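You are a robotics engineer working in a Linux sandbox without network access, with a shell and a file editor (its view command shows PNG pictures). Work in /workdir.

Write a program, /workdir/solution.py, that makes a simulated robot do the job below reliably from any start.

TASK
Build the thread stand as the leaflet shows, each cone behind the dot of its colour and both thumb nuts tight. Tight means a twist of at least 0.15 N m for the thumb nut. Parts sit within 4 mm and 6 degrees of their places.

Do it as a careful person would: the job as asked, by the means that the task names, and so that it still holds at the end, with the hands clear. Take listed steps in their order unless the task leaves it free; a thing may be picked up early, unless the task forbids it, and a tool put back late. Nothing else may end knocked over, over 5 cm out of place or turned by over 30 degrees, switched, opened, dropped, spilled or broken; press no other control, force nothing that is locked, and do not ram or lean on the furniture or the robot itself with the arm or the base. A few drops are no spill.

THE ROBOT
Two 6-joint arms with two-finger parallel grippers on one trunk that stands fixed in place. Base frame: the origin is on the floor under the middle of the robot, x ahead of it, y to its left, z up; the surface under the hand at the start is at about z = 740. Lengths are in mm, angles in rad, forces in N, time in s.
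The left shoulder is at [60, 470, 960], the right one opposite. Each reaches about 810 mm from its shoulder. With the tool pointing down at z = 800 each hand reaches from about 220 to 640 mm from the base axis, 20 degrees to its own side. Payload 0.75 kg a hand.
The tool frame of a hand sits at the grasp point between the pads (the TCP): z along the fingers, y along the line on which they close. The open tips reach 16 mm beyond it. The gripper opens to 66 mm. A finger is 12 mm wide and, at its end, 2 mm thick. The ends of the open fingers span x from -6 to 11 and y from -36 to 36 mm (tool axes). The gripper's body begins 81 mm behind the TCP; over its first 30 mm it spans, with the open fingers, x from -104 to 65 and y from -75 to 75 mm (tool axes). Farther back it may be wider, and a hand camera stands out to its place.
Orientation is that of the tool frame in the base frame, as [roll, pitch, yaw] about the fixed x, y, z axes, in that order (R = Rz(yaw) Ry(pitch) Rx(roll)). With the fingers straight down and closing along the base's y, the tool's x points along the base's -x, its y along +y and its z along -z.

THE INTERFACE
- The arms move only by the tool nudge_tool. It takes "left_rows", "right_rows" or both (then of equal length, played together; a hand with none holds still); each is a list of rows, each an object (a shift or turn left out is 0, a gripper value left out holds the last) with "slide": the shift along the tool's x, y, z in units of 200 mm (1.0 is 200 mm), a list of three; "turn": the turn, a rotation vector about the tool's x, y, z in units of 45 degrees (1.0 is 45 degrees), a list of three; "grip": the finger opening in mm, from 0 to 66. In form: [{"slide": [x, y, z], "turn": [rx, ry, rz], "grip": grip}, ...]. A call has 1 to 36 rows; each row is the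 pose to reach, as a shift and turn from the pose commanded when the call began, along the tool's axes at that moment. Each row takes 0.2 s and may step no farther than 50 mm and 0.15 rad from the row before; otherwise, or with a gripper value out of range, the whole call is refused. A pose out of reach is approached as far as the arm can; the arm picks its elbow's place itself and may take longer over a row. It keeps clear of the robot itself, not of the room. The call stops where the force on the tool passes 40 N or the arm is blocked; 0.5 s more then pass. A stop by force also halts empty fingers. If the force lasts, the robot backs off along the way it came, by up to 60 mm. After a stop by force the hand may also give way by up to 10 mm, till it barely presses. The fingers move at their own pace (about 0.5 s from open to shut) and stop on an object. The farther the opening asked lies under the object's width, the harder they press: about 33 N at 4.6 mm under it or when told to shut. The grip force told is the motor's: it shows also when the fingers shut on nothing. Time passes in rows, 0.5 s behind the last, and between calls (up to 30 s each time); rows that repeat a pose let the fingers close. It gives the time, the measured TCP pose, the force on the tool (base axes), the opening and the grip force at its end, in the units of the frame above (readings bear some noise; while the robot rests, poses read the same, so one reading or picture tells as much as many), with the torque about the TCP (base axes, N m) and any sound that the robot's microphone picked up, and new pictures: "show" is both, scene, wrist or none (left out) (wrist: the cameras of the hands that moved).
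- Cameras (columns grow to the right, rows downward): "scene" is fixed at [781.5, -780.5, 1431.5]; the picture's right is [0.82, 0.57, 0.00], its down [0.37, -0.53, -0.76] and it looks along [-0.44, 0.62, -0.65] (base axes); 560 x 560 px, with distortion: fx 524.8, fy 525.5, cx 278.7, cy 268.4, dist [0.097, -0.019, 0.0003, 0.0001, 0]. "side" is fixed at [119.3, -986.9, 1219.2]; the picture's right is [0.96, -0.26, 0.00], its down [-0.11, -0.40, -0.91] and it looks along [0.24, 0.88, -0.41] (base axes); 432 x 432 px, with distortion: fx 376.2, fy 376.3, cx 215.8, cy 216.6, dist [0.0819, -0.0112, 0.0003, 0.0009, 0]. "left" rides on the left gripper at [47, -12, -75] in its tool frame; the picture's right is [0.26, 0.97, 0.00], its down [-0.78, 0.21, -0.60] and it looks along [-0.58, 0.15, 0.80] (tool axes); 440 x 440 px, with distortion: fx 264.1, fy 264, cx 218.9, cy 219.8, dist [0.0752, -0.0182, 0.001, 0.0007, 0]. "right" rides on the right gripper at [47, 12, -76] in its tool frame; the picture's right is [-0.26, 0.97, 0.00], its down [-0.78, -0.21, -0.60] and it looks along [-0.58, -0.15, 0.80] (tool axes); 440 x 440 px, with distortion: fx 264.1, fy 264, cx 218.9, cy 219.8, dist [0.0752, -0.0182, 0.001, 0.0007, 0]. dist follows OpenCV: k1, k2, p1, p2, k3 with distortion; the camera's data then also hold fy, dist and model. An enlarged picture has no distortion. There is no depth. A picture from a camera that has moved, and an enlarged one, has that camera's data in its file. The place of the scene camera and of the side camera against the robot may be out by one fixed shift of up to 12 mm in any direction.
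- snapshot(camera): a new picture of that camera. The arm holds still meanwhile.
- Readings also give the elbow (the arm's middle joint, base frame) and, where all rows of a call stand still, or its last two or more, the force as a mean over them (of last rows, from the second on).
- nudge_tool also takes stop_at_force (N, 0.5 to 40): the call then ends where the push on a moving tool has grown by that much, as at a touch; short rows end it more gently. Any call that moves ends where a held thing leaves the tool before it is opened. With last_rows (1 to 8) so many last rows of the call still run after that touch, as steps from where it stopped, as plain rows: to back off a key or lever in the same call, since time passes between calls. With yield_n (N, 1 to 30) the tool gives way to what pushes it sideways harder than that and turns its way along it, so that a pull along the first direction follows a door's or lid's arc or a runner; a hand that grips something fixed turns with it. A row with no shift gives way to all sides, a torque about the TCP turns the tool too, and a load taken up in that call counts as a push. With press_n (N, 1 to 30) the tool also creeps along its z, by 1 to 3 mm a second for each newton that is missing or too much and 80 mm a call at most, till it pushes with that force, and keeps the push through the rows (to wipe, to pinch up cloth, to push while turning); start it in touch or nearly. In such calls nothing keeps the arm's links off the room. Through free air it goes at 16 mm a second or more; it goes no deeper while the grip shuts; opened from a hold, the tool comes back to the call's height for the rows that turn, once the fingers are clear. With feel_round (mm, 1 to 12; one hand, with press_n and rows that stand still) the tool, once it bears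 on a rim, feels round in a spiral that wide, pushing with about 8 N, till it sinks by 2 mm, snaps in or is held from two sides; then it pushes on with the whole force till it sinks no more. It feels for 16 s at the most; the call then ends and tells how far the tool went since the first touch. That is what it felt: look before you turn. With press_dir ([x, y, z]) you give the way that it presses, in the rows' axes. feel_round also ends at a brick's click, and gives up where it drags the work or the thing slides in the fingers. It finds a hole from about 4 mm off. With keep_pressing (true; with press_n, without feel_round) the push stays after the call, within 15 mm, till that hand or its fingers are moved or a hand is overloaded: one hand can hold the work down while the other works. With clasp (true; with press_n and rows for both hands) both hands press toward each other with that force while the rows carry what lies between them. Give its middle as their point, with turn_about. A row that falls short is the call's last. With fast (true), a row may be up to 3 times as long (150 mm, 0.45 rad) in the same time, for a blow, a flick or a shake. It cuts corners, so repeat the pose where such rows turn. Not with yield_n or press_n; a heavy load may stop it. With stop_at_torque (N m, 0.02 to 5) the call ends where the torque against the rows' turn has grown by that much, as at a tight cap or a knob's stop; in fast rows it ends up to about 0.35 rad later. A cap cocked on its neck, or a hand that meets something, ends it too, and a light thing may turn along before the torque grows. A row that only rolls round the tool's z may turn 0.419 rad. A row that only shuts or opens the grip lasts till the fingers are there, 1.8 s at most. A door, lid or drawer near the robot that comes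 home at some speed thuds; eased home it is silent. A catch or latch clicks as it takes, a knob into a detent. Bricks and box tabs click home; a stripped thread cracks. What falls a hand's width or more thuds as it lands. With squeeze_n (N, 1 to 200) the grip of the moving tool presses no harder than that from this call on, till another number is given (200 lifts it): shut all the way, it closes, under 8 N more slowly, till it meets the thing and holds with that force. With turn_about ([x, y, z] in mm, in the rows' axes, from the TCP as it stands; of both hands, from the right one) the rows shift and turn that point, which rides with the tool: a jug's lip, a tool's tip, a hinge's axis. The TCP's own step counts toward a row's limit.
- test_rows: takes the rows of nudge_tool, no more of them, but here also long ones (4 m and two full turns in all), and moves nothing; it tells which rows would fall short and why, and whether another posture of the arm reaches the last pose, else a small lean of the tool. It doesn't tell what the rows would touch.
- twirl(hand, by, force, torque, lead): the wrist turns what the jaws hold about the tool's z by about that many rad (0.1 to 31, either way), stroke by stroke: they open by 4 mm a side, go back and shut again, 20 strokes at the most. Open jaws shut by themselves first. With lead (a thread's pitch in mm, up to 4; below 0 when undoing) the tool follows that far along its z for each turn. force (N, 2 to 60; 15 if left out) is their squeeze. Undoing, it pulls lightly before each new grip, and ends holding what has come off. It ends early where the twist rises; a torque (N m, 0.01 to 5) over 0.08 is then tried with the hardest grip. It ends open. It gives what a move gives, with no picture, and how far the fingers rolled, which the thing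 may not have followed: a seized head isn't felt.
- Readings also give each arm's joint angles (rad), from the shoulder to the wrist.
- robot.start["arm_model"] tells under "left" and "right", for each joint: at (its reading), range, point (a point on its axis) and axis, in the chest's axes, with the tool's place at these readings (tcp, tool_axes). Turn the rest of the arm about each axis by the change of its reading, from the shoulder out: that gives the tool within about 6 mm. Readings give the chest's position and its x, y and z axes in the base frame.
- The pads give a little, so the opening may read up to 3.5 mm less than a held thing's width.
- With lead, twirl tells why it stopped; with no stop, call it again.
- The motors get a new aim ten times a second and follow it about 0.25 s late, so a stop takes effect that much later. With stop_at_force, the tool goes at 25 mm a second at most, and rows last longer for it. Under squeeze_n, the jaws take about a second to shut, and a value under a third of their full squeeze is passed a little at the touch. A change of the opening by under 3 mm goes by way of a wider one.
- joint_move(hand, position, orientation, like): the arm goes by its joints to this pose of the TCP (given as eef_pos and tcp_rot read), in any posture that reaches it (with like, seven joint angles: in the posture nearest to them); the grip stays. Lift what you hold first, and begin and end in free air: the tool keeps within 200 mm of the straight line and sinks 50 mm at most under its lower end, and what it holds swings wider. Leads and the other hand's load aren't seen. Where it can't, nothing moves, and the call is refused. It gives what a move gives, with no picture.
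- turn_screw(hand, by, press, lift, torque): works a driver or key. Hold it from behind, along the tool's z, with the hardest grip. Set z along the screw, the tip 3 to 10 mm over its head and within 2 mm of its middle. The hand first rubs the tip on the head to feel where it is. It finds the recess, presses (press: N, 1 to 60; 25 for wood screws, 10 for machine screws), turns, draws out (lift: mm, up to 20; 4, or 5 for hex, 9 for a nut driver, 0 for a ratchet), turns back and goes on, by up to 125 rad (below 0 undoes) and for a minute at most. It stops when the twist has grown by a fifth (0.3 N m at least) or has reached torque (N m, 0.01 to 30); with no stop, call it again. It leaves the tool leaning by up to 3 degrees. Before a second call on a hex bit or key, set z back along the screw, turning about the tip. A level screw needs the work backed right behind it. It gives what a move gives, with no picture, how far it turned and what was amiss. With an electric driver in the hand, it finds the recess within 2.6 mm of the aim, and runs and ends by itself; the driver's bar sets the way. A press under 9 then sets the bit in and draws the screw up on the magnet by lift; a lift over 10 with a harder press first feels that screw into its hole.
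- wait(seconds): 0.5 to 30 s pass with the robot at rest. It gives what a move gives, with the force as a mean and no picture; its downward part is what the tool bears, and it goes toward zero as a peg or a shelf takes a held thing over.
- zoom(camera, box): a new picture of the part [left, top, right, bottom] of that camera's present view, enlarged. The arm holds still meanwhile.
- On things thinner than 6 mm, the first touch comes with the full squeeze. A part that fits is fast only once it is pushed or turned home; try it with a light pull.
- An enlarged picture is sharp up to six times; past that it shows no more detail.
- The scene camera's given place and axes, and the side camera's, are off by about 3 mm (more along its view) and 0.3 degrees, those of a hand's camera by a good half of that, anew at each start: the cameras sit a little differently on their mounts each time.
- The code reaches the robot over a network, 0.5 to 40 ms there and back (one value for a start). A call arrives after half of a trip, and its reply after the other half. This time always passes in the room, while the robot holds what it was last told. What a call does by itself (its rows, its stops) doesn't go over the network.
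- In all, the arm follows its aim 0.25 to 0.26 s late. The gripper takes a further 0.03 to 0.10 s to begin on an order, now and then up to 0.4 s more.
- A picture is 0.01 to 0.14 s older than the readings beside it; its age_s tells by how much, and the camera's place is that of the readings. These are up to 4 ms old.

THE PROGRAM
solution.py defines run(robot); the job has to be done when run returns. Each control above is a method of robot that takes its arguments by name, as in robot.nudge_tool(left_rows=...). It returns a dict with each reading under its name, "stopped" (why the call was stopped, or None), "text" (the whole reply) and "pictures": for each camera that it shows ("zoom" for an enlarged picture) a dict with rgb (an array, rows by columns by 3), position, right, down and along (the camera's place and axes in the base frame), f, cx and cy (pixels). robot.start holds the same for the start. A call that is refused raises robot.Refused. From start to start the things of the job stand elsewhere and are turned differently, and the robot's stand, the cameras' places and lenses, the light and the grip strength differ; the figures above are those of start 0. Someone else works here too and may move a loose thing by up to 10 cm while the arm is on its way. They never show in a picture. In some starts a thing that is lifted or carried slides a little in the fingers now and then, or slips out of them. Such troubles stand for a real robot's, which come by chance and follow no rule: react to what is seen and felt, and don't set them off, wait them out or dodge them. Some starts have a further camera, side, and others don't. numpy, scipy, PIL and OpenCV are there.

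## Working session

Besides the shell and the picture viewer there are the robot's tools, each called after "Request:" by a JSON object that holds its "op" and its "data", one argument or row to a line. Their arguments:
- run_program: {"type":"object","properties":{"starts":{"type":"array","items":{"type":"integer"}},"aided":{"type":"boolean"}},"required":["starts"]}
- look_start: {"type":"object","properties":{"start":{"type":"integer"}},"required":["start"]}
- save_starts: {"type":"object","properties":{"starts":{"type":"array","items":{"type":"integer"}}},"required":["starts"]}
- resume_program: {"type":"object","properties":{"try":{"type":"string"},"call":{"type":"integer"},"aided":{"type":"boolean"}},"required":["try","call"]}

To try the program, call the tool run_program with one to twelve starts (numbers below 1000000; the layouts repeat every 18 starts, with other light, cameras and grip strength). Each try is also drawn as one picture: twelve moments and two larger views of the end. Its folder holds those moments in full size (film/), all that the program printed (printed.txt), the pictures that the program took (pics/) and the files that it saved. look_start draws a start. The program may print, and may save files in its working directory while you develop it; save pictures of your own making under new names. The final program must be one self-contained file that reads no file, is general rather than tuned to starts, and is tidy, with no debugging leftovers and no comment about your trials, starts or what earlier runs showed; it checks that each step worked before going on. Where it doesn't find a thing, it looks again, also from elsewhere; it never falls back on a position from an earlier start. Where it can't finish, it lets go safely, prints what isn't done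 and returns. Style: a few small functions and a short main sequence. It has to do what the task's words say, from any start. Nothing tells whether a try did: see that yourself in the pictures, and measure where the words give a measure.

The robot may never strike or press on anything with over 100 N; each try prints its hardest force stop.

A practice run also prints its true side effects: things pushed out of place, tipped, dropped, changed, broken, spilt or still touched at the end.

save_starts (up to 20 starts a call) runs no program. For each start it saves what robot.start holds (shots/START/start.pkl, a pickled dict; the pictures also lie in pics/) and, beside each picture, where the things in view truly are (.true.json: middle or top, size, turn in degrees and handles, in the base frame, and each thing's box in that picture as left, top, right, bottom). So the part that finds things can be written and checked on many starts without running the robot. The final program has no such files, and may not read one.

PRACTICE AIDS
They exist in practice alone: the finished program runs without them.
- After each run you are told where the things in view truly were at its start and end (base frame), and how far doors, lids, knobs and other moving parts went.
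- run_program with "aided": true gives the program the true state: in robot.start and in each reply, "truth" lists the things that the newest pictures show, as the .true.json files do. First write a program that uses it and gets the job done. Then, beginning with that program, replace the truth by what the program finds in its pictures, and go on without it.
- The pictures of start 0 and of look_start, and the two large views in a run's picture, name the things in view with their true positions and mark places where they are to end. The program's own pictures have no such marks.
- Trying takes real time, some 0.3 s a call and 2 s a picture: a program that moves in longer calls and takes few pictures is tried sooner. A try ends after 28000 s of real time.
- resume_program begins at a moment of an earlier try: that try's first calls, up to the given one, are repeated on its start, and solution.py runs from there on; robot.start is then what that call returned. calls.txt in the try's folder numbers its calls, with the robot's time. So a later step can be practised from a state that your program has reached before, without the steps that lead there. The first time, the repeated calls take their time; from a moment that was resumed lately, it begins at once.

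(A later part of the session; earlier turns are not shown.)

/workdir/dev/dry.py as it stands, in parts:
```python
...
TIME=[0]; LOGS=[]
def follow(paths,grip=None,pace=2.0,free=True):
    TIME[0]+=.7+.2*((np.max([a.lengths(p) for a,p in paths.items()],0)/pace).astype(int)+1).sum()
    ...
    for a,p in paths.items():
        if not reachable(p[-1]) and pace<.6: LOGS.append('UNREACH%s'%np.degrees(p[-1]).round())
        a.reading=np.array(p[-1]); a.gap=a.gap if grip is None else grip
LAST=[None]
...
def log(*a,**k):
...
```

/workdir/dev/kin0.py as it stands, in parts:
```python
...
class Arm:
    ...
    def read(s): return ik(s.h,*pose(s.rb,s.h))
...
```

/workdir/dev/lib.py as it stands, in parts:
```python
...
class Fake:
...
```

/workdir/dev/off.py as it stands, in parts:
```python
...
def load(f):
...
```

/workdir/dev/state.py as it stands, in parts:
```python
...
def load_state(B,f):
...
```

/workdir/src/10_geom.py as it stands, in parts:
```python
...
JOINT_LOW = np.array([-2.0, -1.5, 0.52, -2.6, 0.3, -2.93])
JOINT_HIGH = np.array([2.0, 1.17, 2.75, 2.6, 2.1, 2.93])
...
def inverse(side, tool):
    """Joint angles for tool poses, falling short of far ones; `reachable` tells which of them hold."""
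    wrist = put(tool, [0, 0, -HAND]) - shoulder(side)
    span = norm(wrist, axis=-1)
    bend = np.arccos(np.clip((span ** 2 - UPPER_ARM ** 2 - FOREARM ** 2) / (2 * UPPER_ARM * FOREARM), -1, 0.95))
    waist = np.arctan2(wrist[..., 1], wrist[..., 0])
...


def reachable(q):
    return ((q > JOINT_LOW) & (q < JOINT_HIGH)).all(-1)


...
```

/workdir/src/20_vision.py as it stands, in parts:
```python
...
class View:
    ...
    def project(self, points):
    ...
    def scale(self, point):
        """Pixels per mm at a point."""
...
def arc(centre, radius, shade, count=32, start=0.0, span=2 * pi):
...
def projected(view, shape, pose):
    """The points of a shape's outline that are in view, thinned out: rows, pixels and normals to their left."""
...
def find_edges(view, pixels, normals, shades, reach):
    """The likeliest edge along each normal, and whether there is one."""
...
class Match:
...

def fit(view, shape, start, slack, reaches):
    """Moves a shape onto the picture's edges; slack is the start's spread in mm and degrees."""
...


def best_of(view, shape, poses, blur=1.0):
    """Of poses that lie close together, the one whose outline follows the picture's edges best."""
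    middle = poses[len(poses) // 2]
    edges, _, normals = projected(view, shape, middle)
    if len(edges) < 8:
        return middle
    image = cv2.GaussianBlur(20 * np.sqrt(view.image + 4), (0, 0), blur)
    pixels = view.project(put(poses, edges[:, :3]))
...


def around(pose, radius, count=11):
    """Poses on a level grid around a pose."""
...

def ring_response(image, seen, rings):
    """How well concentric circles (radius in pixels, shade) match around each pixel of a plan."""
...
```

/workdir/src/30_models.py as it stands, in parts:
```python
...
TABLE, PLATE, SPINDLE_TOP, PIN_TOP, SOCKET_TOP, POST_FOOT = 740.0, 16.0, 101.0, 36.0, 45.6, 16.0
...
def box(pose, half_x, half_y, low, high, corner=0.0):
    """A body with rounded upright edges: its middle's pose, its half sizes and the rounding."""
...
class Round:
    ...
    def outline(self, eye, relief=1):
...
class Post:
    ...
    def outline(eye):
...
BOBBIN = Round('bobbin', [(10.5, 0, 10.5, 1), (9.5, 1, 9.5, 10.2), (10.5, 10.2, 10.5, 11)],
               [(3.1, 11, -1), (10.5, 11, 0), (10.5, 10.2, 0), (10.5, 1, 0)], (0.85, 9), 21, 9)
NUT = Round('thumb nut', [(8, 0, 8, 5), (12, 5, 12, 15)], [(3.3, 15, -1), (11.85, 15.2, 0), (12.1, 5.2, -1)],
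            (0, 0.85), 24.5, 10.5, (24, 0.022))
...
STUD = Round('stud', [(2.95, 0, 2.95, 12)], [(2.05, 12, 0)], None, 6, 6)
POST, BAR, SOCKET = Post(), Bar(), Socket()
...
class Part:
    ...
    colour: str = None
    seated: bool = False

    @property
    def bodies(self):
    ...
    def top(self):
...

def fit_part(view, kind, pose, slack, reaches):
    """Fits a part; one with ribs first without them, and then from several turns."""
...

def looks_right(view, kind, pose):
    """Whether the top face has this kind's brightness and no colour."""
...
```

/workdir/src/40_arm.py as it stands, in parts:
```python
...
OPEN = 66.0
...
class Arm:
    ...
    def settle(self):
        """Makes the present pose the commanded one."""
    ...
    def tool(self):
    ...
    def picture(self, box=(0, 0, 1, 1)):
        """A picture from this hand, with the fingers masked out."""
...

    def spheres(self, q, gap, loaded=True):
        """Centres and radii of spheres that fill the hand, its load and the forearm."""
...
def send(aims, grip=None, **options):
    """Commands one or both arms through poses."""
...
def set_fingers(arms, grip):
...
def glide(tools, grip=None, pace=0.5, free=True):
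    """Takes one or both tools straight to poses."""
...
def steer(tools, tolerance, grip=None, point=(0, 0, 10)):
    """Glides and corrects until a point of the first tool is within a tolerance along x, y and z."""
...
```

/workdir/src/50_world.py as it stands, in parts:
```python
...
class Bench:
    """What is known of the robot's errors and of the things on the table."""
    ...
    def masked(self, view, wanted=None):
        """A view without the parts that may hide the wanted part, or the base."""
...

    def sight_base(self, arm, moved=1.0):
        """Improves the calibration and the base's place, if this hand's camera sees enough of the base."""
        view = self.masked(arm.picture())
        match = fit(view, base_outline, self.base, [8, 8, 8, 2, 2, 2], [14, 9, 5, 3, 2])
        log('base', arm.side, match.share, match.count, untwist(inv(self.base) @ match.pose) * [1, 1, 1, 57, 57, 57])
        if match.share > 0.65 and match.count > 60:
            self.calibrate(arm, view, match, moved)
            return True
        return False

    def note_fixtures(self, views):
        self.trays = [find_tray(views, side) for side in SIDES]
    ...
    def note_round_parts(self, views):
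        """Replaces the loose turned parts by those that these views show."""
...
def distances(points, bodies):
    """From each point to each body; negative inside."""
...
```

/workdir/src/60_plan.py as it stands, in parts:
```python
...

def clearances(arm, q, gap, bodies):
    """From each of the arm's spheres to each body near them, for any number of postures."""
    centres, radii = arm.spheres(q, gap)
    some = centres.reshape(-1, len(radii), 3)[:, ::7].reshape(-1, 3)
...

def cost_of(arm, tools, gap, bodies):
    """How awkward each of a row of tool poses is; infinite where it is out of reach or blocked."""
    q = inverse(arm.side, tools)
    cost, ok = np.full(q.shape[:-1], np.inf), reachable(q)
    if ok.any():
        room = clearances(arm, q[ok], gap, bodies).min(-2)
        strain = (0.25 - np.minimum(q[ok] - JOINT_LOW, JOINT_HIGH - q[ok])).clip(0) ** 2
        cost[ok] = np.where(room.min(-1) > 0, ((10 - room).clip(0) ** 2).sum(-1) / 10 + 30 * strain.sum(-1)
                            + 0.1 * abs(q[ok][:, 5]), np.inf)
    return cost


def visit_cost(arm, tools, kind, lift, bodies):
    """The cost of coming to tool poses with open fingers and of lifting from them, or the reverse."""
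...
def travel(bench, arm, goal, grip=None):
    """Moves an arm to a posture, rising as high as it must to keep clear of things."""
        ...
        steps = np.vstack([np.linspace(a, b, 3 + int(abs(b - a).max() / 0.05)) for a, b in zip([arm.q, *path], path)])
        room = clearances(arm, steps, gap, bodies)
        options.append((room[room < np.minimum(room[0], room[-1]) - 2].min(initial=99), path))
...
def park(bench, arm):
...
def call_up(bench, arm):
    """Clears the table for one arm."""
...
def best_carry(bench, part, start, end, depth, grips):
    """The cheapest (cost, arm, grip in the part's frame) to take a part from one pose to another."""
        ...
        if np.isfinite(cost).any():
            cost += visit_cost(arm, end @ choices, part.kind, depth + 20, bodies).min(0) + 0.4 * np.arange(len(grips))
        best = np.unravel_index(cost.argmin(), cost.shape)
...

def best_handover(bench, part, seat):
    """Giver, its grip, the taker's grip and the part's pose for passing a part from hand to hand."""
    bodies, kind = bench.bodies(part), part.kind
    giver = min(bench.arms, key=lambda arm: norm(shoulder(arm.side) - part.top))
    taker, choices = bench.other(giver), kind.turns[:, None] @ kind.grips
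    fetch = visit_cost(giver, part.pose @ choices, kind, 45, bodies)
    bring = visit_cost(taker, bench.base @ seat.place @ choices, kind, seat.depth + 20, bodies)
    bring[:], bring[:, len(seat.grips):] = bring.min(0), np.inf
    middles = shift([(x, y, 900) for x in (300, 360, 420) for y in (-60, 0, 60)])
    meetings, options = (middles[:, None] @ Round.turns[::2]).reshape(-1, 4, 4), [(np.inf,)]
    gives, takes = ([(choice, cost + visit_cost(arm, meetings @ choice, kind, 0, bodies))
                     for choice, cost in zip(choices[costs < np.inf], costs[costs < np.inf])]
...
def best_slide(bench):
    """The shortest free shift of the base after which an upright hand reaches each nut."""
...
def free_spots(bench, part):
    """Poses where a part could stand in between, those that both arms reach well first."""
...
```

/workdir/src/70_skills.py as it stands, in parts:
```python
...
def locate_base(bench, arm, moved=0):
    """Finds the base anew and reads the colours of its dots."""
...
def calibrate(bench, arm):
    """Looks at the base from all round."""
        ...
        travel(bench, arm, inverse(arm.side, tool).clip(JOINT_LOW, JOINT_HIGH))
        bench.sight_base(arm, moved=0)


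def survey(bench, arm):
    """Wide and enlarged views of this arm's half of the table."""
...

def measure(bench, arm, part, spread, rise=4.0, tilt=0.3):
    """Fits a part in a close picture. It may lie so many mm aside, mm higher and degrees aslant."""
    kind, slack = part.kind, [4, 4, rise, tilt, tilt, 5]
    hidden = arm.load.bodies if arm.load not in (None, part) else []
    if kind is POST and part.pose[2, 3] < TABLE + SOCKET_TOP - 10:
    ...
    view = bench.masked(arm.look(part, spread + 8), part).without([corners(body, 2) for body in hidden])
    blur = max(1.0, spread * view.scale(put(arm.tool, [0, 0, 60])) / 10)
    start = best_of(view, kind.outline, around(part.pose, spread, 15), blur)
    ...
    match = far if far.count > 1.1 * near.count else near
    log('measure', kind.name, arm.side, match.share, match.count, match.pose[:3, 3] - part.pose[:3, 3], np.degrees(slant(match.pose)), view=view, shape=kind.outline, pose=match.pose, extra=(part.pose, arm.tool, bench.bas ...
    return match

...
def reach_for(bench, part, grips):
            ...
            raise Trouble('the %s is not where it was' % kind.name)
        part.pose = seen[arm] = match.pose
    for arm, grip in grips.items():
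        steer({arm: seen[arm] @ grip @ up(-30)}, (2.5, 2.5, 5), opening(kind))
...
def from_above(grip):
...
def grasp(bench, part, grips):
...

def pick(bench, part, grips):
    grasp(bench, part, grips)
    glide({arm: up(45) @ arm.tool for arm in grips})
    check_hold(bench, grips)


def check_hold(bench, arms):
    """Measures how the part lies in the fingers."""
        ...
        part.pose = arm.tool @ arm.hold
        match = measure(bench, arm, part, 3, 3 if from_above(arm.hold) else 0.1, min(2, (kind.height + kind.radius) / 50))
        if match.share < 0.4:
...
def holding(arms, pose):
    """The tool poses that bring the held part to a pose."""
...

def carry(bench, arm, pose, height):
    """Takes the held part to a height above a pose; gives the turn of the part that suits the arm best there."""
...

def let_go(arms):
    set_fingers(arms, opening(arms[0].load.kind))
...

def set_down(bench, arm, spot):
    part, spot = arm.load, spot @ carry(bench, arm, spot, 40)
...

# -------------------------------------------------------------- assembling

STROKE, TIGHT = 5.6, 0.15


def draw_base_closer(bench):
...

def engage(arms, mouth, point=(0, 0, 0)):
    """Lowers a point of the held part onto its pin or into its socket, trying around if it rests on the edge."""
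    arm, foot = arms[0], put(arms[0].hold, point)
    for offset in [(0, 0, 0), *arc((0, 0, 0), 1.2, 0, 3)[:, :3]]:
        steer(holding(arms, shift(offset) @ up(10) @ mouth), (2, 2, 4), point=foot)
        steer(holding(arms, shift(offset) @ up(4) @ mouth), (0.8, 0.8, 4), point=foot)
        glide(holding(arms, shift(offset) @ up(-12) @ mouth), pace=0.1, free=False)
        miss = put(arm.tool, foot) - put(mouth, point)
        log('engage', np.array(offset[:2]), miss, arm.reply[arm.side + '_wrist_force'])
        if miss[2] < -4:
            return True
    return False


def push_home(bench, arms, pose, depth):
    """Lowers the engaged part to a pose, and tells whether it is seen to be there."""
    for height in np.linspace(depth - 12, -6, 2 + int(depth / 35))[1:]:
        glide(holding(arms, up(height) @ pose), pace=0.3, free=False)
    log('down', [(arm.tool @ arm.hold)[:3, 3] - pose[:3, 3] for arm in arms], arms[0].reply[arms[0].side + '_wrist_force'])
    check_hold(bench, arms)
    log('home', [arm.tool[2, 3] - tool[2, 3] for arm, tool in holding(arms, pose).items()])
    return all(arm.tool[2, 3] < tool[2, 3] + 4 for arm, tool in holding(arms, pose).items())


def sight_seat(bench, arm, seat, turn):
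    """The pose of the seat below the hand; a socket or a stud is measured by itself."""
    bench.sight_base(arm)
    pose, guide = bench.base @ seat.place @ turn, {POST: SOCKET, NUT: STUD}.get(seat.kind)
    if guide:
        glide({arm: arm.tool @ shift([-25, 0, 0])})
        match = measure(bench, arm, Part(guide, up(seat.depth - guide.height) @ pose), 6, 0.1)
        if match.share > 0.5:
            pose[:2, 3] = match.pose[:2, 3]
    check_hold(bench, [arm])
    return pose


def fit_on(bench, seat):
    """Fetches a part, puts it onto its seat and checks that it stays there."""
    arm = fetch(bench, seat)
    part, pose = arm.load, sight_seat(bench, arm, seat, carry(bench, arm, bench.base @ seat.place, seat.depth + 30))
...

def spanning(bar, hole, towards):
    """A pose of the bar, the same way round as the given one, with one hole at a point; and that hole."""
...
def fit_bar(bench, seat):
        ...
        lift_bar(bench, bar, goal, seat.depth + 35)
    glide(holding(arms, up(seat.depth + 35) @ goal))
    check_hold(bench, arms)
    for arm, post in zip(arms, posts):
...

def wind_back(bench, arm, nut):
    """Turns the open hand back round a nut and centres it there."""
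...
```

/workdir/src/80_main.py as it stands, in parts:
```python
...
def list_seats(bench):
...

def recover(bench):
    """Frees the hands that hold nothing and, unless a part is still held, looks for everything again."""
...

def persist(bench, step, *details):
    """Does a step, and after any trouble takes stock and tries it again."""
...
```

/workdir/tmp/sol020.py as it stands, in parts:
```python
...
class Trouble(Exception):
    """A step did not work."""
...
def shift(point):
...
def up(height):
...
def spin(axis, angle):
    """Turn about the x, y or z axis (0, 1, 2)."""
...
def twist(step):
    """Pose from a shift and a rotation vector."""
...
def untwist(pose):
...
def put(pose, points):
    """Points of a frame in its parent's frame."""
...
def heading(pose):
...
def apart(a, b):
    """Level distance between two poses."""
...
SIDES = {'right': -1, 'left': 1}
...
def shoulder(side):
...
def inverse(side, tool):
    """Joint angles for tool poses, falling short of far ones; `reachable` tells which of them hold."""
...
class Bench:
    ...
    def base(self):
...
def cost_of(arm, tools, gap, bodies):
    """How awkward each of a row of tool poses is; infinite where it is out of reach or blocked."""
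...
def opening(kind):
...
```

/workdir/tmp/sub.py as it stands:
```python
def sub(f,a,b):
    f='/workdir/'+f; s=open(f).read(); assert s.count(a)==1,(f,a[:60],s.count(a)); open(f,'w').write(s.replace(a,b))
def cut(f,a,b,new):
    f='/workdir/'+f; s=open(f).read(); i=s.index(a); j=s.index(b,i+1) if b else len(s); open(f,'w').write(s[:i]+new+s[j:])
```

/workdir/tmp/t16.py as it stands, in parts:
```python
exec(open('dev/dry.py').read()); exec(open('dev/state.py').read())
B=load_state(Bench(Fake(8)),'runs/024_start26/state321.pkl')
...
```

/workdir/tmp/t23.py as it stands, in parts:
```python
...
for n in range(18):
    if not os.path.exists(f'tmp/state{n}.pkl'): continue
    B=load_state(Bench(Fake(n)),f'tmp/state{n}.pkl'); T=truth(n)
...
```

```bash
cd /workdir && cp -r src tmp/src024 && python3 - <<'E'
exec(open('tmp/sub.py').read())
# ---- vision
f='src/20_vision.py'
cut(f,'def fit(','def best_of(','''def varied(pose, steps, frame):
    """A pose after small shifts and turns along a frame that rides with it."""
    return pose @ frame @ twist(steps) @ inv(frame)


def fit(view, shape, start, slack, reaches, frame=np.eye(4)):
    """Moves a shape onto the picture's edges; slack is the start's spread in mm and degrees."""
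    prior = np.diag(np.r_[slack[:3], radians(slack[3:])] ** -2.0)
    probes = np.vstack([np.zeros(6), np.diag([1e-2] * 3 + [1e-4] * 3)])
    step = np.zeros(6)
    for reach in reaches:
        edges, pixels, normals = projected(view, shape, varied(start, step, frame))
        if len(edges) < 8:
            return Match(start)
        found, good = find_edges(view, pixels, normals, edges[:, 6], reach)
        for _ in range(5):
            misses = ((view.project(put(varied(start, step + probes, frame), edges[:, :3])) - found) * normals).sum(-1)
            slopes = (misses[1:] - misses[0]) / probes.sum(0)[:, None]
            weights = good / (1 + (5 * misses[0] / reach) ** 2) / (reach / 4) ** 2
            information = (slopes * weights) @ slopes.T
            step -= np.linalg.solve(information + prior, (slopes * weights) @ misses[0] + prior @ step)
    close = good & (abs(misses[0]) < 0.4 * reaches[-1])
    return Match(varied(start, step, frame), close.mean(), int(close.sum()), information)


''')
sub(f,'''    """Of poses that lie close together, the one whose outline follows the picture's edges best."""
    middle = poses[len(poses) // 2]
    edges, _, normals = projected(view, shape, middle)
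    if len(edges) < 8:
        return middle
''','''    """Of poses that lie close to the first, the one whose outline follows the picture's edges best."""
    edges, _, normals = projected(view, shape, poses[0])
    if len(edges) < 8:
        return poses[0]
''')
cut(f,'def around(','def ring_response(','')
f='src/30_models.py'
cut(f,'def fit_part(','def looks_right(','''def fit_part(view, kind, pose, slack, reaches, frame=np.eye(4)):
    """Fits a part; one with ribs first without them, and then from several turns."""
    starts = [pose]
    if kind.ribs[0]:
        smooth = fit(view, lambda eye: kind.outline(eye, 0), pose, [*slack[:5], 0.01], reaches[:1] * 3, frame).pose
        starts, reaches = [pose, *(smooth @ spin(2, np.arange(3) * 2 * pi / 3 / kind.ribs[0]))], reaches[-3:]
    return max((fit(view, kind.outline, start, slack, reaches, frame) for start in starts), key=lambda match: match.count)


def seek_part(view, kind, pose, slack, yaw):
    """Fits a part from where it should be and from the likeliest poses ever farther off; slack is turned by yaw."""
    edges = projected(view, kind.outline, pose)[0]
    if len(edges) < 8:
        return Match(pose)
    middle = edges[:, :3].mean(0) * [kind is BAR, 0, 1]
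    frame, blur = shift(middle) @ spin(2, yaw), max(1.5, slack[0] * view.scale(put(pose, middle)) / 9)
    best, random = fit_part(view, kind, pose, slack, [4, 3, 3], frame), np.random.default_rng(0)
    for size, reaches in zip((1, 0.6, 1, 2, 2, 3, 3, 3), itertools.cycle(([14, 10, 6, 4, 3], [6, 4, 3, 3]))):
        start = pose
        for span in (size, size / 3):
            steps = random.uniform(-span, span, (600, 6)) * np.r_[slack[:3], radians(slack[3:])] * [1, 1, 2, 1, 2, 0]
            start = best_of(view, kind.outline, varied(start, np.vstack([np.zeros(6), steps]), frame),
                            max(1.2, blur * span ** 0.7))
        match = fit_part(view, kind, start, slack, reaches, frame)
        best = match if match.count > (1 + 0.08 * size) * best.count else best
        if best.share > 0.9 - 0.15 * min(size, 2):
            break
    return best


''')
# ---- world
f='src/50_world.py'
cut(f,'    def sight_base(','    def note_fixtures(','''    def sight_base(self, arm, moved=1.0):
        """Improves the calibration and the base's place; false if the base is plainly not where it was."""
        view = self.masked(arm.picture())
        match = fit(view, base_outline, self.base, [8, 8, 8, 2, 2, 2], [14, 9, 5, 3, 2])
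        log('base', arm.side, match.share, match.count, untwist(inv(self.base) @ match.pose) * [1, 1, 1, 57, 57, 57], view=view if self.parts else None, shape=base_outline, pose=match.pose)
        if match.share > 0.65 and match.count > 45:
            self.calibrate(arm, view, match, moved)
        return match.share > 0.45 or match.count <= 40 * match.share

''')
# ---- plan
f='src/60_plan.py'
cut(f,'def best_handover(','    bring = visit_cost(','''def best_handover(bench, part, seat):
    """Giver, its grip, the taker's grip and the part's pose for passing a part from hand to hand."""
    bodies, kind = bench.bodies(part), part.kind
    giver = min(bench.arms, key=lambda arm: 0 if arm.load else norm(shoulder(arm.side) - part.top))
    taker, choices = bench.other(giver), kind.turns[:, None] @ kind.grips
    if giver.load:
        misfit = norm((giver.hold @ choices)[..., :3, :3] - np.eye(3), axis=(2, 3))
        fetch = np.where(misfit == misfit.min(), 0, np.inf)
    else:
        fetch = visit_cost(giver, part.pose @ choices, kind, 45, bodies)
''')
sub(f,'''def clearances(arm, q, gap, bodies):
    """From each of the arm's spheres to each body near them, for any number of postures."""
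    centres, radii = arm.spheres(q, gap)''','''def clearances(arm, q, gap, bodies, loaded=False):
    """From each of the arm's spheres to each body near them, for any number of postures."""
    centres, radii = arm.spheres(q, gap, loaded)''')
sub(f,"room = clearances(arm, steps, gap, bodies)","room = clearances(arm, steps, gap, bodies, True)")
sub('src/40_arm.py',"def spheres(self, q, gap, loaded=True):","def spheres(self, q, gap, loaded):")
sub(f,'''def best_handover(''','''def best_turn(bench, arm, pose, depth):
    """The cheapest (cost, turn of the part) to put a part at a pose as it is held."""
    kind = arm.load.kind
    cost = visit_cost(arm, up(3) @ pose @ kind.turns @ inv(arm.hold), kind, depth + 10, bench.bodies())
    return cost.min(), kind.turns[cost.argmin()]


def best_relay(bench, part, seat):
    """The cheapest (cost, arm, grip) to take a part to a spot from where it can go on to its seat, if it has one."""
    options = [(np.inf, None, None)]
    for spot in free_spots(bench, part):
        cost, arm, grip = best_carry(bench, part, part.pose, spot, 30, part.kind.grips)
        options.append((cost + (cost < np.inf and onward_cost(bench, part, spot, seat)), arm, grip))
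    return min(options, key=lambda option: option[0])


def onward_cost(bench, part, spot, seat):
    return 2 * best_carry(bench, part, spot, bench.base @ seat.place, seat.depth, seat.grips)[0] if seat else 0


def best_handover(''')
# ---- skills
f='src/70_skills.py'
sub(f,"        bench.sight_base(arm, moved=0)\n","        if not bench.sight_base(arm, moved=0):\n            locate_base(bench, arm, 100)\n")
cut(f,'def measure(','    hidden = ','''def measure(bench, arm, part, spread, rise=4.0):
    """Fits a part in a close picture. It may lie so many mm aside and higher, and a held one may have swivelled."""
    kind, size = part.kind, part.kind.height + part.kind.radius
    tilt, swivel = 0.3 + size / 130, 200 / (size + 30) * (arm.load is part)
''')
cut(f,'    blur = max(1.0','    log(\'measure\'','''    match = seek_part(view, kind, part.pose, [spread, spread, rise, tilt, tilt + swivel, 5], heading(inv(part.pose) @ arm.tool))
''')
sub(f,"arm.load is part))\n    return match","arm.load is part, spread, rise))\n    return match")
sub(f,"3 if from_above(arm.hold) else 0.1, min(2, (kind.height + kind.radius) / 50))","3 if from_above(arm.hold) else 0.1)")
sub(f,"        part.pose = seen[arm] = match.pose\n","        part.pose = seen[arm] = match.pose\n")
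sub(f,'''def pick(bench, part, grips):
    grasp(bench, part, grips)
''','''def pick(bench, part, grips):
    if len(grips) == 1:
        call_up(bench, *grips)
    grasp(bench, part, grips)
    part.home = part.pose
''')
sub('src/30_models.py',"    seated: bool = False\n","    seated: bool = False\n    home: np.ndarray = None     # where it was last picked up\n")
cut(f,'def carry(','def let_go(','''def carry(bench, arm, pose, depth):
    """Takes the held part over a pose, and gives that pose turned as it suits the arm."""
    cost, turn = best_turn(bench, arm, pose, depth)
    if np.isinf(cost):
        raise Trouble('the %s cannot be put there as it is held' % arm.load.kind.name)
    travel(bench, arm, inverse(arm.side, up(depth + 30) @ pose @ turn @ inv(arm.hold)))
    check_hold(bench, [arm])
    return pose @ turn


''')
cut(f,'def set_down(','# -------------------------------------------------------------- assembling','''def lower(arms, pose):
    """Stands the held part down at a pose from over it."""
    steer(holding(arms, up(36) @ pose), (2, 2, 5), point=arms[0].hold[:3, 3])
    glide(holding(arms, up(-4) @ pose), pace=0.3, free=False)
    arms[0].load.pose = pose
    let_go(arms)


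def set_down(bench, arm, seat=None):
    """Stands the held part on a free spot, if possible on one from where it can go on to a seat."""
    spots = free_spots(bench, arm.load) + [arm.load.home]
    costs = [best_turn(bench, arm, spot, 10)[0] + min(onward_cost(bench, arm.load, spot, seat), 500) for spot in spots]
    log('relay', spots[np.argmin(costs)][:3, 3], min(costs))
    lower([arm], carry(bench, arm, spots[np.argmin(costs)], 10))


def hand_over(bench, part, seat):
    """Passes a part from one hand to the other, which it gives."""
    giver, give, take, meeting = best_handover(bench, part, seat)
    log('plan', giver.side, give[2, 3], np.degrees(np.arcsin(-give[2, 0])), take[2, 3], np.degrees(np.arcsin(-take[2, 0])), meeting[:3, 3])
    if not giver.load:
        pick(bench, part, {giver: give})
    travel(bench, giver, inverse(giver.side, meeting @ inv(giver.hold)))
    check_hold(bench, [giver])
    grasp(bench, part, {bench.other(giver): take})
    let_go([giver])
    park(bench, giver)
    return bench.other(giver)


def make_room(bench, part):
    """Moves the loose part that is most in the way to another one."""
    near = min(map(shoulder, SIDES), key=lambda point: norm(point - part.top))
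    front = part.top + 90 * (near - part.top) / norm(near - part.top)
    others = [other for other in bench.parts if isinstance(other.kind, Round) and not other.seated and other is not part]
    for other in sorted(others, key=lambda other: distances(front[None], other.bodies).min())[:2]:
        cost, arm, grip = best_relay(bench, other, None)
        if cost < np.inf:
            log('plan', 'room', other.kind.name, other.pose[:3, 3])
            pick(bench, other, {arm: grip})
            other.home = free_spots(bench, other)[0]
            return set_down(bench, arm)
    raise Trouble('the %s is out of reach' % part.kind.name)


def fetch(bench, seat):
    """Gets the handiest loose part for a seat into a hand that can fit it, and gives that arm."""
    goal = bench.base @ seat.place
    for arm in bench.arms:
        if arm.load:
            return arm if best_turn(bench, arm, goal, seat.depth)[0] < np.inf and from_above(arm.hold) else hand_over(bench, arm.load, seat)
    loose = [part for part in bench.parts if part.kind is seat.kind and part.colour == seat.colour and not part.seated]
    if not loose:
        raise Trouble('no %s was found' % seat.kind.name)
    part = min(loose, key=lambda part: apart(part.pose, goal))
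    for detour in (6, 12, 24, 48):
        cost, arm, grip = best_carry(bench, part, part.pose, goal, seat.depth, seat.grips)
        relay = best_relay(bench, part, seat) if cost > detour and part.kind is not POST else (np.inf,)
        if cost < relay[0] / 2 + detour:
            log('direct', cost, arm.side, np.degrees(np.arcsin(-grip[2, 0])))
            pick(bench, part, {arm: grip})
            return arm
        if part.kind is POST:
            return hand_over(bench, part, seat)
        if np.isinf(relay[0]):
            make_room(bench, part)
        else:
            pick(bench, part, {relay[1]: relay[2]})
            set_down(bench, relay[1], seat)
    raise Trouble('the %s is out of reach' % part.kind.name)


''')
cut(f,'def engage(','def spanning(','''def engage(arms, mouth, point=(0, 0, 0)):
    """Lowers a point of the held part onto its pin or into its socket; false if it rests on the edge."""
    arm, foot = arms[0], put(arms[0].hold, point)
    steer(holding(arms, up(10) @ mouth), (2, 2, 4), point=foot)
    steer(holding(arms, up(4) @ mouth), (0.8, 0.8, 4), point=foot)
    glide(holding(arms, up(-10) @ mouth), pace=0.1, free=False)
    log('engage', put(arm.tool, foot) - put(mouth, point), arm.reply[arm.side + '_wrist_force'])
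    return put(arm.tool, foot)[2] < put(mouth, point)[2] - 4


def push_home(bench, arms, pose, depth):
    """Lowers the engaged part to a pose in stages, and tells whether it is seen to be there."""
    def short(height):
        return max(arm.tool[2, 3] - tool[2, 3] for arm, tool in holding(arms, up(height) @ pose).items())

    for height in [*np.arange(depth - 22, 10, -30), -6]:
        glide(holding(arms, up(height) @ pose), pace=0.3, free=False)
        log('down', short(height), arms[0].reply[arms[0].side + '_wrist_force'])
        if height > 0 and short(height) > 10:
            return False
    check_hold(bench, arms)
    log('home', short(0))
    return short(0) < 4


def sight_seat(bench, arm, seat):
    """Takes the held part over its seat and gives that pose; a socket or a stud is measured by itself."""
    place = inv(bench.base) @ carry(bench, arm, bench.base @ seat.place, seat.depth)
    if not bench.sight_base(arm):
        raise Trouble('the base is not where it was')
    pose, guide = bench.base @ place, {POST: SOCKET, NUT: STUD}.get(seat.kind)
    if guide:
        outwards = np.sign(arm.tool[:3, 1] @ (pose - bench.base)[:3, 3])
        glide({arm: arm.tool @ shift([0, 25 * outwards, 0] if guide is SOCKET else [-25, 0, 0])})
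        match = measure(bench, arm, Part(guide, up(seat.depth - guide.height) @ pose), 4, 0.1)
        if match.share > 0.5 and apart(match.pose, pose) < 7:
            pose[:2, 3] = match.pose[:2, 3]
    return pose


def fit_on(bench, seat):
    """Fetches a part and puts it onto its seat, trying all around while it rests on an edge."""
    arm = fetch(bench, seat)
    for offset in TRIES:
        pose = sight_seat(bench, arm, seat)
        if engage([arm], offset @ up(seat.depth) @ pose) and push_home(bench, [arm], pose, seat.depth):
            glide(holding([arm], pose), free=False)
            return leave(bench, [arm], seat, pose)
        glide(holding([arm], up(seat.depth + 30) @ pose), pace=0.3, free=False)
        check_hold(bench, [arm])
    raise Trouble('the %s does not go on' % seat.kind.name)


def leave(bench, arms, seat, pose):
    """Lets go of a part on its seat and checks that it stays there."""
    part = arms[0].load
    let_go(arms)
    part.pose = pose
    for arm in arms:
        for _ in range(2):
            match = measure(bench, arm, part, 3)
            if match.share > 0.4 and norm(match.pose[:3, 3] - pose[:3, 3]) < 7:
                break
            glide({arm: up(30) @ arm.tool})
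        else:
            raise Trouble('the %s does not sit in its place' % part.kind.name)
    part.pose, part.seated, seat.part = match.pose, True, part


''')
cut(f,"    glide(holding(arms, up(seat.depth + 35) @ goal))\n","def wind_back(",'''    for offset in TRIES:
        glide(holding(arms, up(seat.depth + 35) @ goal), free=False)
        check_hold(bench, arms)
        for arm, post in zip(arms, posts):
            match = measure(bench, arm, post, 4, 0.1)
            post.pose = match.pose if match.share > 0.5 else post.pose
        right, left = (put(offset, post.top) for post in posts)
        goal = inv(offset) @ up(-seat.depth) @ spanning(goal, right, left)[0]
        if (engage(arms, *spanning(goal, right, left + [0, 0, 20]))
                and engage(arms[::-1], *spanning(goal, left, right - [0, 0, 17])) and push_home(bench, arms, goal, seat.depth)):
            leave(bench, arms, seat, goal)
            return bench.fixtures.append(box(goal, 172, 11, -200, 0))
    raise Trouble('the guide bar does not go on')


''')
sub(f,"STROKE, TIGHT = 5.6, 0.15\n","STROKE, TIGHT = 5.6, 0.15\nTRIES = shift(np.vstack([np.zeros(3), *(arc((0, 0, 0), 1.2 * ring, 0, 3 * ring)[:, :3] for ring in (1, 2))]))\n")
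f='src/80_main.py'
cut(f,'def recover(','def persist(','''def free_hands(bench):
    """Opens and draws back each hand that has lost its part or has not taken one over."""
    for arm in bench.arms:
        shared = arm.load and arm.load.kind is POST and bench.other(arm).load and from_above(arm.hold)
        if shared or arm.load and arm.gap < arm.load.kind.width - 6:
            arm.load = None
        if not arm.load and arm.gap < OPEN - 3:
            set_fingers([arm], min(arm.gap + 11, OPEN))
            send({arm: (arm.aim @ up(-45))[None]})
        arm.settle()


def recover(bench):
    """Puts down a turned part that is still held and, with empty hands, looks for everything again."""
    free_hands(bench)
    for arm in bench.arms:
        if arm.load and isinstance(arm.load.kind, Round):
            glide({arm: up(max(0, TABLE + SPINDLE_TOP + 20 - (arm.tool @ arm.hold)[2, 3])) @ arm.tool}, free=False)
            set_down(bench, arm)
    if not any(arm.load for arm in bench.arms):
        bench.note_round_parts([view for arm in bench.arms for view in survey(bench, arm)[1]])
        log([p.kind.name + str(p.colour or '') for p in bench.parts if not p.seated])


''')
E
cat > tmp/t12.py <<'E'
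exec(open('dev/dry.py').read()); exec(open('dev/state.py').read())
def dry(B,n):
    t=time.time(); TIME[0]=0; LOGS.clear(); seat=None
    try:
        B.place[:2]+=best_slide(B)[:2]*.7
        for seat in list_seats(B):
            LOGS.append(seat.kind.name[0].upper()); (fit_bar if seat.kind is BAR else fit_on)(B,seat)
    except Trouble as e: print('!!!!',seat.kind.name,e)
    print(n,round(TIME[0]),round(time.time()-t),' '.join(l.replace(' ','') for l in LOGS if len(sys.argv)>2 or l[0] in 'tUpr'),flush=True)
for n in eval(sys.argv[1]):
    if os.path.exists(f'tmp/state{n}.pkl'): dry(load_state(Bench(Fake(n)),f'tmp/state{n}.pkl'),n)
E
(python3 tmp/t12.py 8,9,4,6 v &  python3 tmp/t12.py 0,7,5,10 v; wait)
```

```text
0 804 25 B d9r10 tight tight D r[334.-48.756.]16 d8l10 D d6r-20 D d6r0 D d6r0 H d2l20 H d1l-10 H d0l0 H d1l-10 C d3l-30 C d1l10 C d0l0 C d0l0 P pr98-751907[300.60.900.] tight P d0r0 G pr2234 pl1825 T r[286.0.740.]7 d3l0 tight tight T d0r0
8 884 27 B d14r10 D r[250.-48.740.]14 d7l0 D d8r-30 D d5r-10 D r[250.-192.740.]16 d7r0 H r[250.48.740.]0 d0r0 H d3l-30 H prc[589.279.746.] r[382.144.740.]0 d3l30 H d0l0 C d6l-40 C d3l30 C d2l20 C d1l0 P pr100-601907[300.60.900.] tight P d0r0 G pr02 pl24 T r[250.48.740.]11 d5l-10 T d3r0
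!!!! cone the cone does not go on
9 520 9 B d11r10 tight D d7r20 D d5r-10 D d4r-10 tight D d6r0 H d3l30 H d2l10 H d0l0 H d0l0 C d3l30
!!!! dish the dish cannot be put there as it is held
4 119 7 B d10r20 D r[394.0.756.]15 d7l0 D d13r-40
7 769 20 B d24r-20 D r[394.24.756.]14 d7l0 D r[394.24.756.]15 d7l0 D d15r-40 D d8r-10 H d2l-20 H d0l0 H d0l0 H d1l0 C d2l-20 C d0l0 C d0l0 C d0l0 P pr98-751907[300.60.900.] tight P d1r-7 G pr02 pl03 T r[298.-144.746.]6 tight d3l30 tight T d1r10 UNREACH[48.44.29.-3.98.2.]
!!!! dish the dish cannot be put there as it is held
6 125 8 B d16r-20 D r[334.0.740.]13 d6l0 D d13r-40
5 826 19 B d11l0 D r[346.0.740.]13 d6l0 D d10r-40 tight D d6r-20 D d7r0 H d3l-30 H d1l10 H d1l0 H d0l0 C d3l-30 C d2l10 C d0l0 C d0l0 P pr98-751907[300.60.900.] tight P d1r0 G pr24 pl03 T tight r[346.0.740.]7 tight d3l0 tight tight T d5r-10
!!!! bobbin the bobbin is out of reach
10 107 13 B prd[402.-140.746.] r[322.-168.746.]0 prd[322.-168.746.] r[322.-168.746.]0 prd[322.-168.746.] r[322.-168.746.]0 prd[322.-168.746.] r[322.-168.746.]0
```

```bash
cd /workdir && cat > tmp/t16.py <<'E'
exec(open('dev/dry.py').read()); exec(open('dev/state.py').read())
L=[]
def log(*a,**k): L.append(' '.join(str(np.round(x,1)) if not isinstance(x,str) else x for x in a))
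for n in (9,4):
    B=load_state(Bench(Fake(n)),f'tmp/state{n}.pkl'); B.place[:2]+=best_slide(B)[:2]*.7
    try:
        for seat in list_seats(B): L.clear(); fit_on(B,seat)
    except Trouble as e:
        print(L[:16]); arm=[a for a in B.arms if a.load][0]
        t=B.base@seat.place@seat.kind.turns@inv(arm.hold)
        for tt in (t,t@up(-25),t@up(-50),up(seat.depth+13)@t,up(seat.depth+20)@t,up(3)@t,up(3)@t@up(-50)):
            c=cost_of(arm,tt,opening(seat.kind),B.bodies()); print({i:round(float(x)) for i,x in enumerate(c) if x<np.inf}) if n==4 else 0
E
python3 tmp/t16.py
```

```text
['direct 2.8 left 30.0', 'steer [ 2.8 -0.7  2.1]', 'steer [ 2.8 -0.7  2.1]', 'steer [ 2.8 -0.7  2.1]', 'steer [ 2.8 -0.7  2.1]', 'steer [ 2.8 -0.7  2.1]', 'steer [ 2.8 -0.7  2.1]', 'steer [ 2.7 -1.5  1.7]', 'steer [ 2.7 -1.5  1.7]', 'steer [ 2.7 -1.5  1.7]', 'steer [ 2.7 -1.5  1.7]', 'steer [ 2.7 -1.5  1.7]', 'steer [ 2.7 -1.5  1.7]', 'gap [47]', 'hold [35.5  0.4 79.8] [-26.9  -2.2] 47', 'hold [35.5  0.4 79.8] [-26.9  -2.2] 47']
['direct 13.5 right -40.0', 'steer [ 1.1  3.6 -3.7]', 'steer [ 1.1  3.6 -3.7]', 'steer [ 1.1  3.6 -3.7]', 'steer [ 1.1  3.6 -3.7]', 'steer [ 1.1  3.6 -3.7]', 'steer [ 1.1  3.6 -3.7]', 'steer [ 0.8  3.4 -4. ]', 'steer [ 0.8  3.4 -4. ]', 'steer [ 0.8  3.4 -4. ]', 'steer [ 0.8  3.4 -4. ]', 'steer [ 0.8  3.4 -4. ]', 'steer [ 0.8  3.4 -4. ]', 'gap [18]', 'hold [-13.    0.3  19.2] [38.3 -1.3] 18', 'hold [-13.    0.3  19.2] [38.3 -1.3] 18']
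{}
{14: 1, 15: 0, 16: 8}
{14: 0, 15: 0, 16: 2, 18: 8}
{14: 2, 15: 0, 16: 1, 17: 2, 18: 0, 19: 2}
{14: 2, 15: 0, 16: 1, 17: 2, 18: 0, 19: 2}
{}
{14: 0, 15: 0, 16: 2, 18: 7}
```

```bash
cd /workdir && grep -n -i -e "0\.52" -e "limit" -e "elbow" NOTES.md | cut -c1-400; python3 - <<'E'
import pickle,glob,numpy as np
s=pickle.load(open('shots/0/start.pkl','rb')); m=s['arm_model']['right']
print([j['range'] for j in (m['joints'] if 'joints' in m else [])] or m.keys())
Q=[]
for f in glob.glob('runs/0*/log.pkl'):
    try: L=pickle.load(open(f,'rb'))
    except Exception: continue
    for r in L:
        try: Q+=[r[2][h+'_joint angles'] for h in ('left','right')]
        except Exception: pass
Q=np.array(Q); print(Q.min(0),Q.max(0),np.sort(Q[:,3])[[0,10,30,100,300]])
E
```

```text
dict_keys(['at', 'range', 'point', 'axis', 'slides', 'tcp', 'tool_axes'])
[-0.414 -0.99   0.     0.356 -2.414  0.318 -2.871] [1.768 1.183 0.    2.59  1.723 2.094 3.063] [0.356 0.436 0.454 0.506 0.616]
```

```bash
cd /workdir && python3 - <<'E'
exec(open('tmp/sub.py').read())
f='src/10_geom.py'
sub(f,"-1, 0.95))","-1, 0.965))")
sub(f,'''def reachable(q):
    return ((q > JOINT_LOW) & (q < JOINT_HIGH)).all(-1)
''','''def leeway(q):
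    """How far each joint is from its nearer limit."""
    return np.minimum(q - JOINT_LOW, JOINT_HIGH - q)
''')
sub(f,'''"""Joint angles for tool poses, falling short of far ones; `reachable` tells which of them hold."""''','''"""Joint angles for tool poses; for one that is too far away, the elbow is stretched past its limit."""''')
f='src/60_plan.py'
cut(f,'def cost_of(','def visit_cost(','''def cost_of(arm, tools, gap, bodies):
    """How awkward each tool pose is; infinite where it is out of reach or blocked. Plans leave a reserve."""
    q, reserve = inverse(arm.side, tools), bool(arm.load)
    cost, ok = np.full(q.shape[:-1], np.inf), leeway(q).min(-1) > -0.05 * reserve
    if ok.any():
        room = clearances(arm, q[ok], gap, bodies).min(-2)
        strain = 30 * ((0.25 - leeway(q[ok])).clip(0) ** 2).sum(-1) + 0.1 * abs(q[ok][:, 5])
        cost[ok] = np.where(room.min(-1) > -3 * reserve, ((10 - room).clip(0) ** 2).sum(-1) / 10 + strain, np.inf)
    return cost


''')
sub(f,"0.4 * np.arange(len(grips))","0.1 * np.arange(len(grips)) ** 2")
f='src/70_skills.py'
sub(f,"for detour in (6, 12, 24, 48):","for detour in (4, 12, 24, 48):")
sub(f,"relay[0] / 2 + detour","relay[0] / 3 + detour")
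sub('dev/dry.py',"not reachable(p[-1])","leeway(p[-1]).min()<-.05")
sub('dev/dry.py',"a.reading=np.array(p[-1]);","a.errors=a.errors*0; a.play=a.play*0; a.reading=np.array(p[-1]);")
E
cat > tmp/t16.py <<'E'
exec(open('dev/dry.py').read()); exec(open('dev/state.py').read())
B=load_state(Bench(Fake(10)),'tmp/state10.pkl'); print(B.place,best_slide(B))
seat=list_seats(B)[0]; part=B.parts[-1]
for k in (0,.7,.3):
    B.place[:2]+=np.array([-30,-35.])*0 if k==0 else S[:2]*k
    if k==0: S=best_slide(B)
    bodies=B.bodies(part)
    print([[round(float(visit_cost(a,P@BOBBIN.turns[:,None]@BOBBIN.grips,BOBBIN,45,bodies).min()),1) for P in (part.pose,B.base@seat.place)] for a in B.arms],np.sort(distances(part.top[None],bodies)[0])[:4])
E
python3 tmp/t16.py
```

```text
[459.11 109.27  -1.57] [-55 -20   0]
[[5.2, 8.9], [6.5, 5.3]] [11.   40.43 56.71 63.07]
[[inf, 7.8], [inf, 5.3]] [ 1.88 11.   56.71 58.17]
[[inf, 7.6], [inf, 5.3]] [-5.   11.   44.01 52.73]
```

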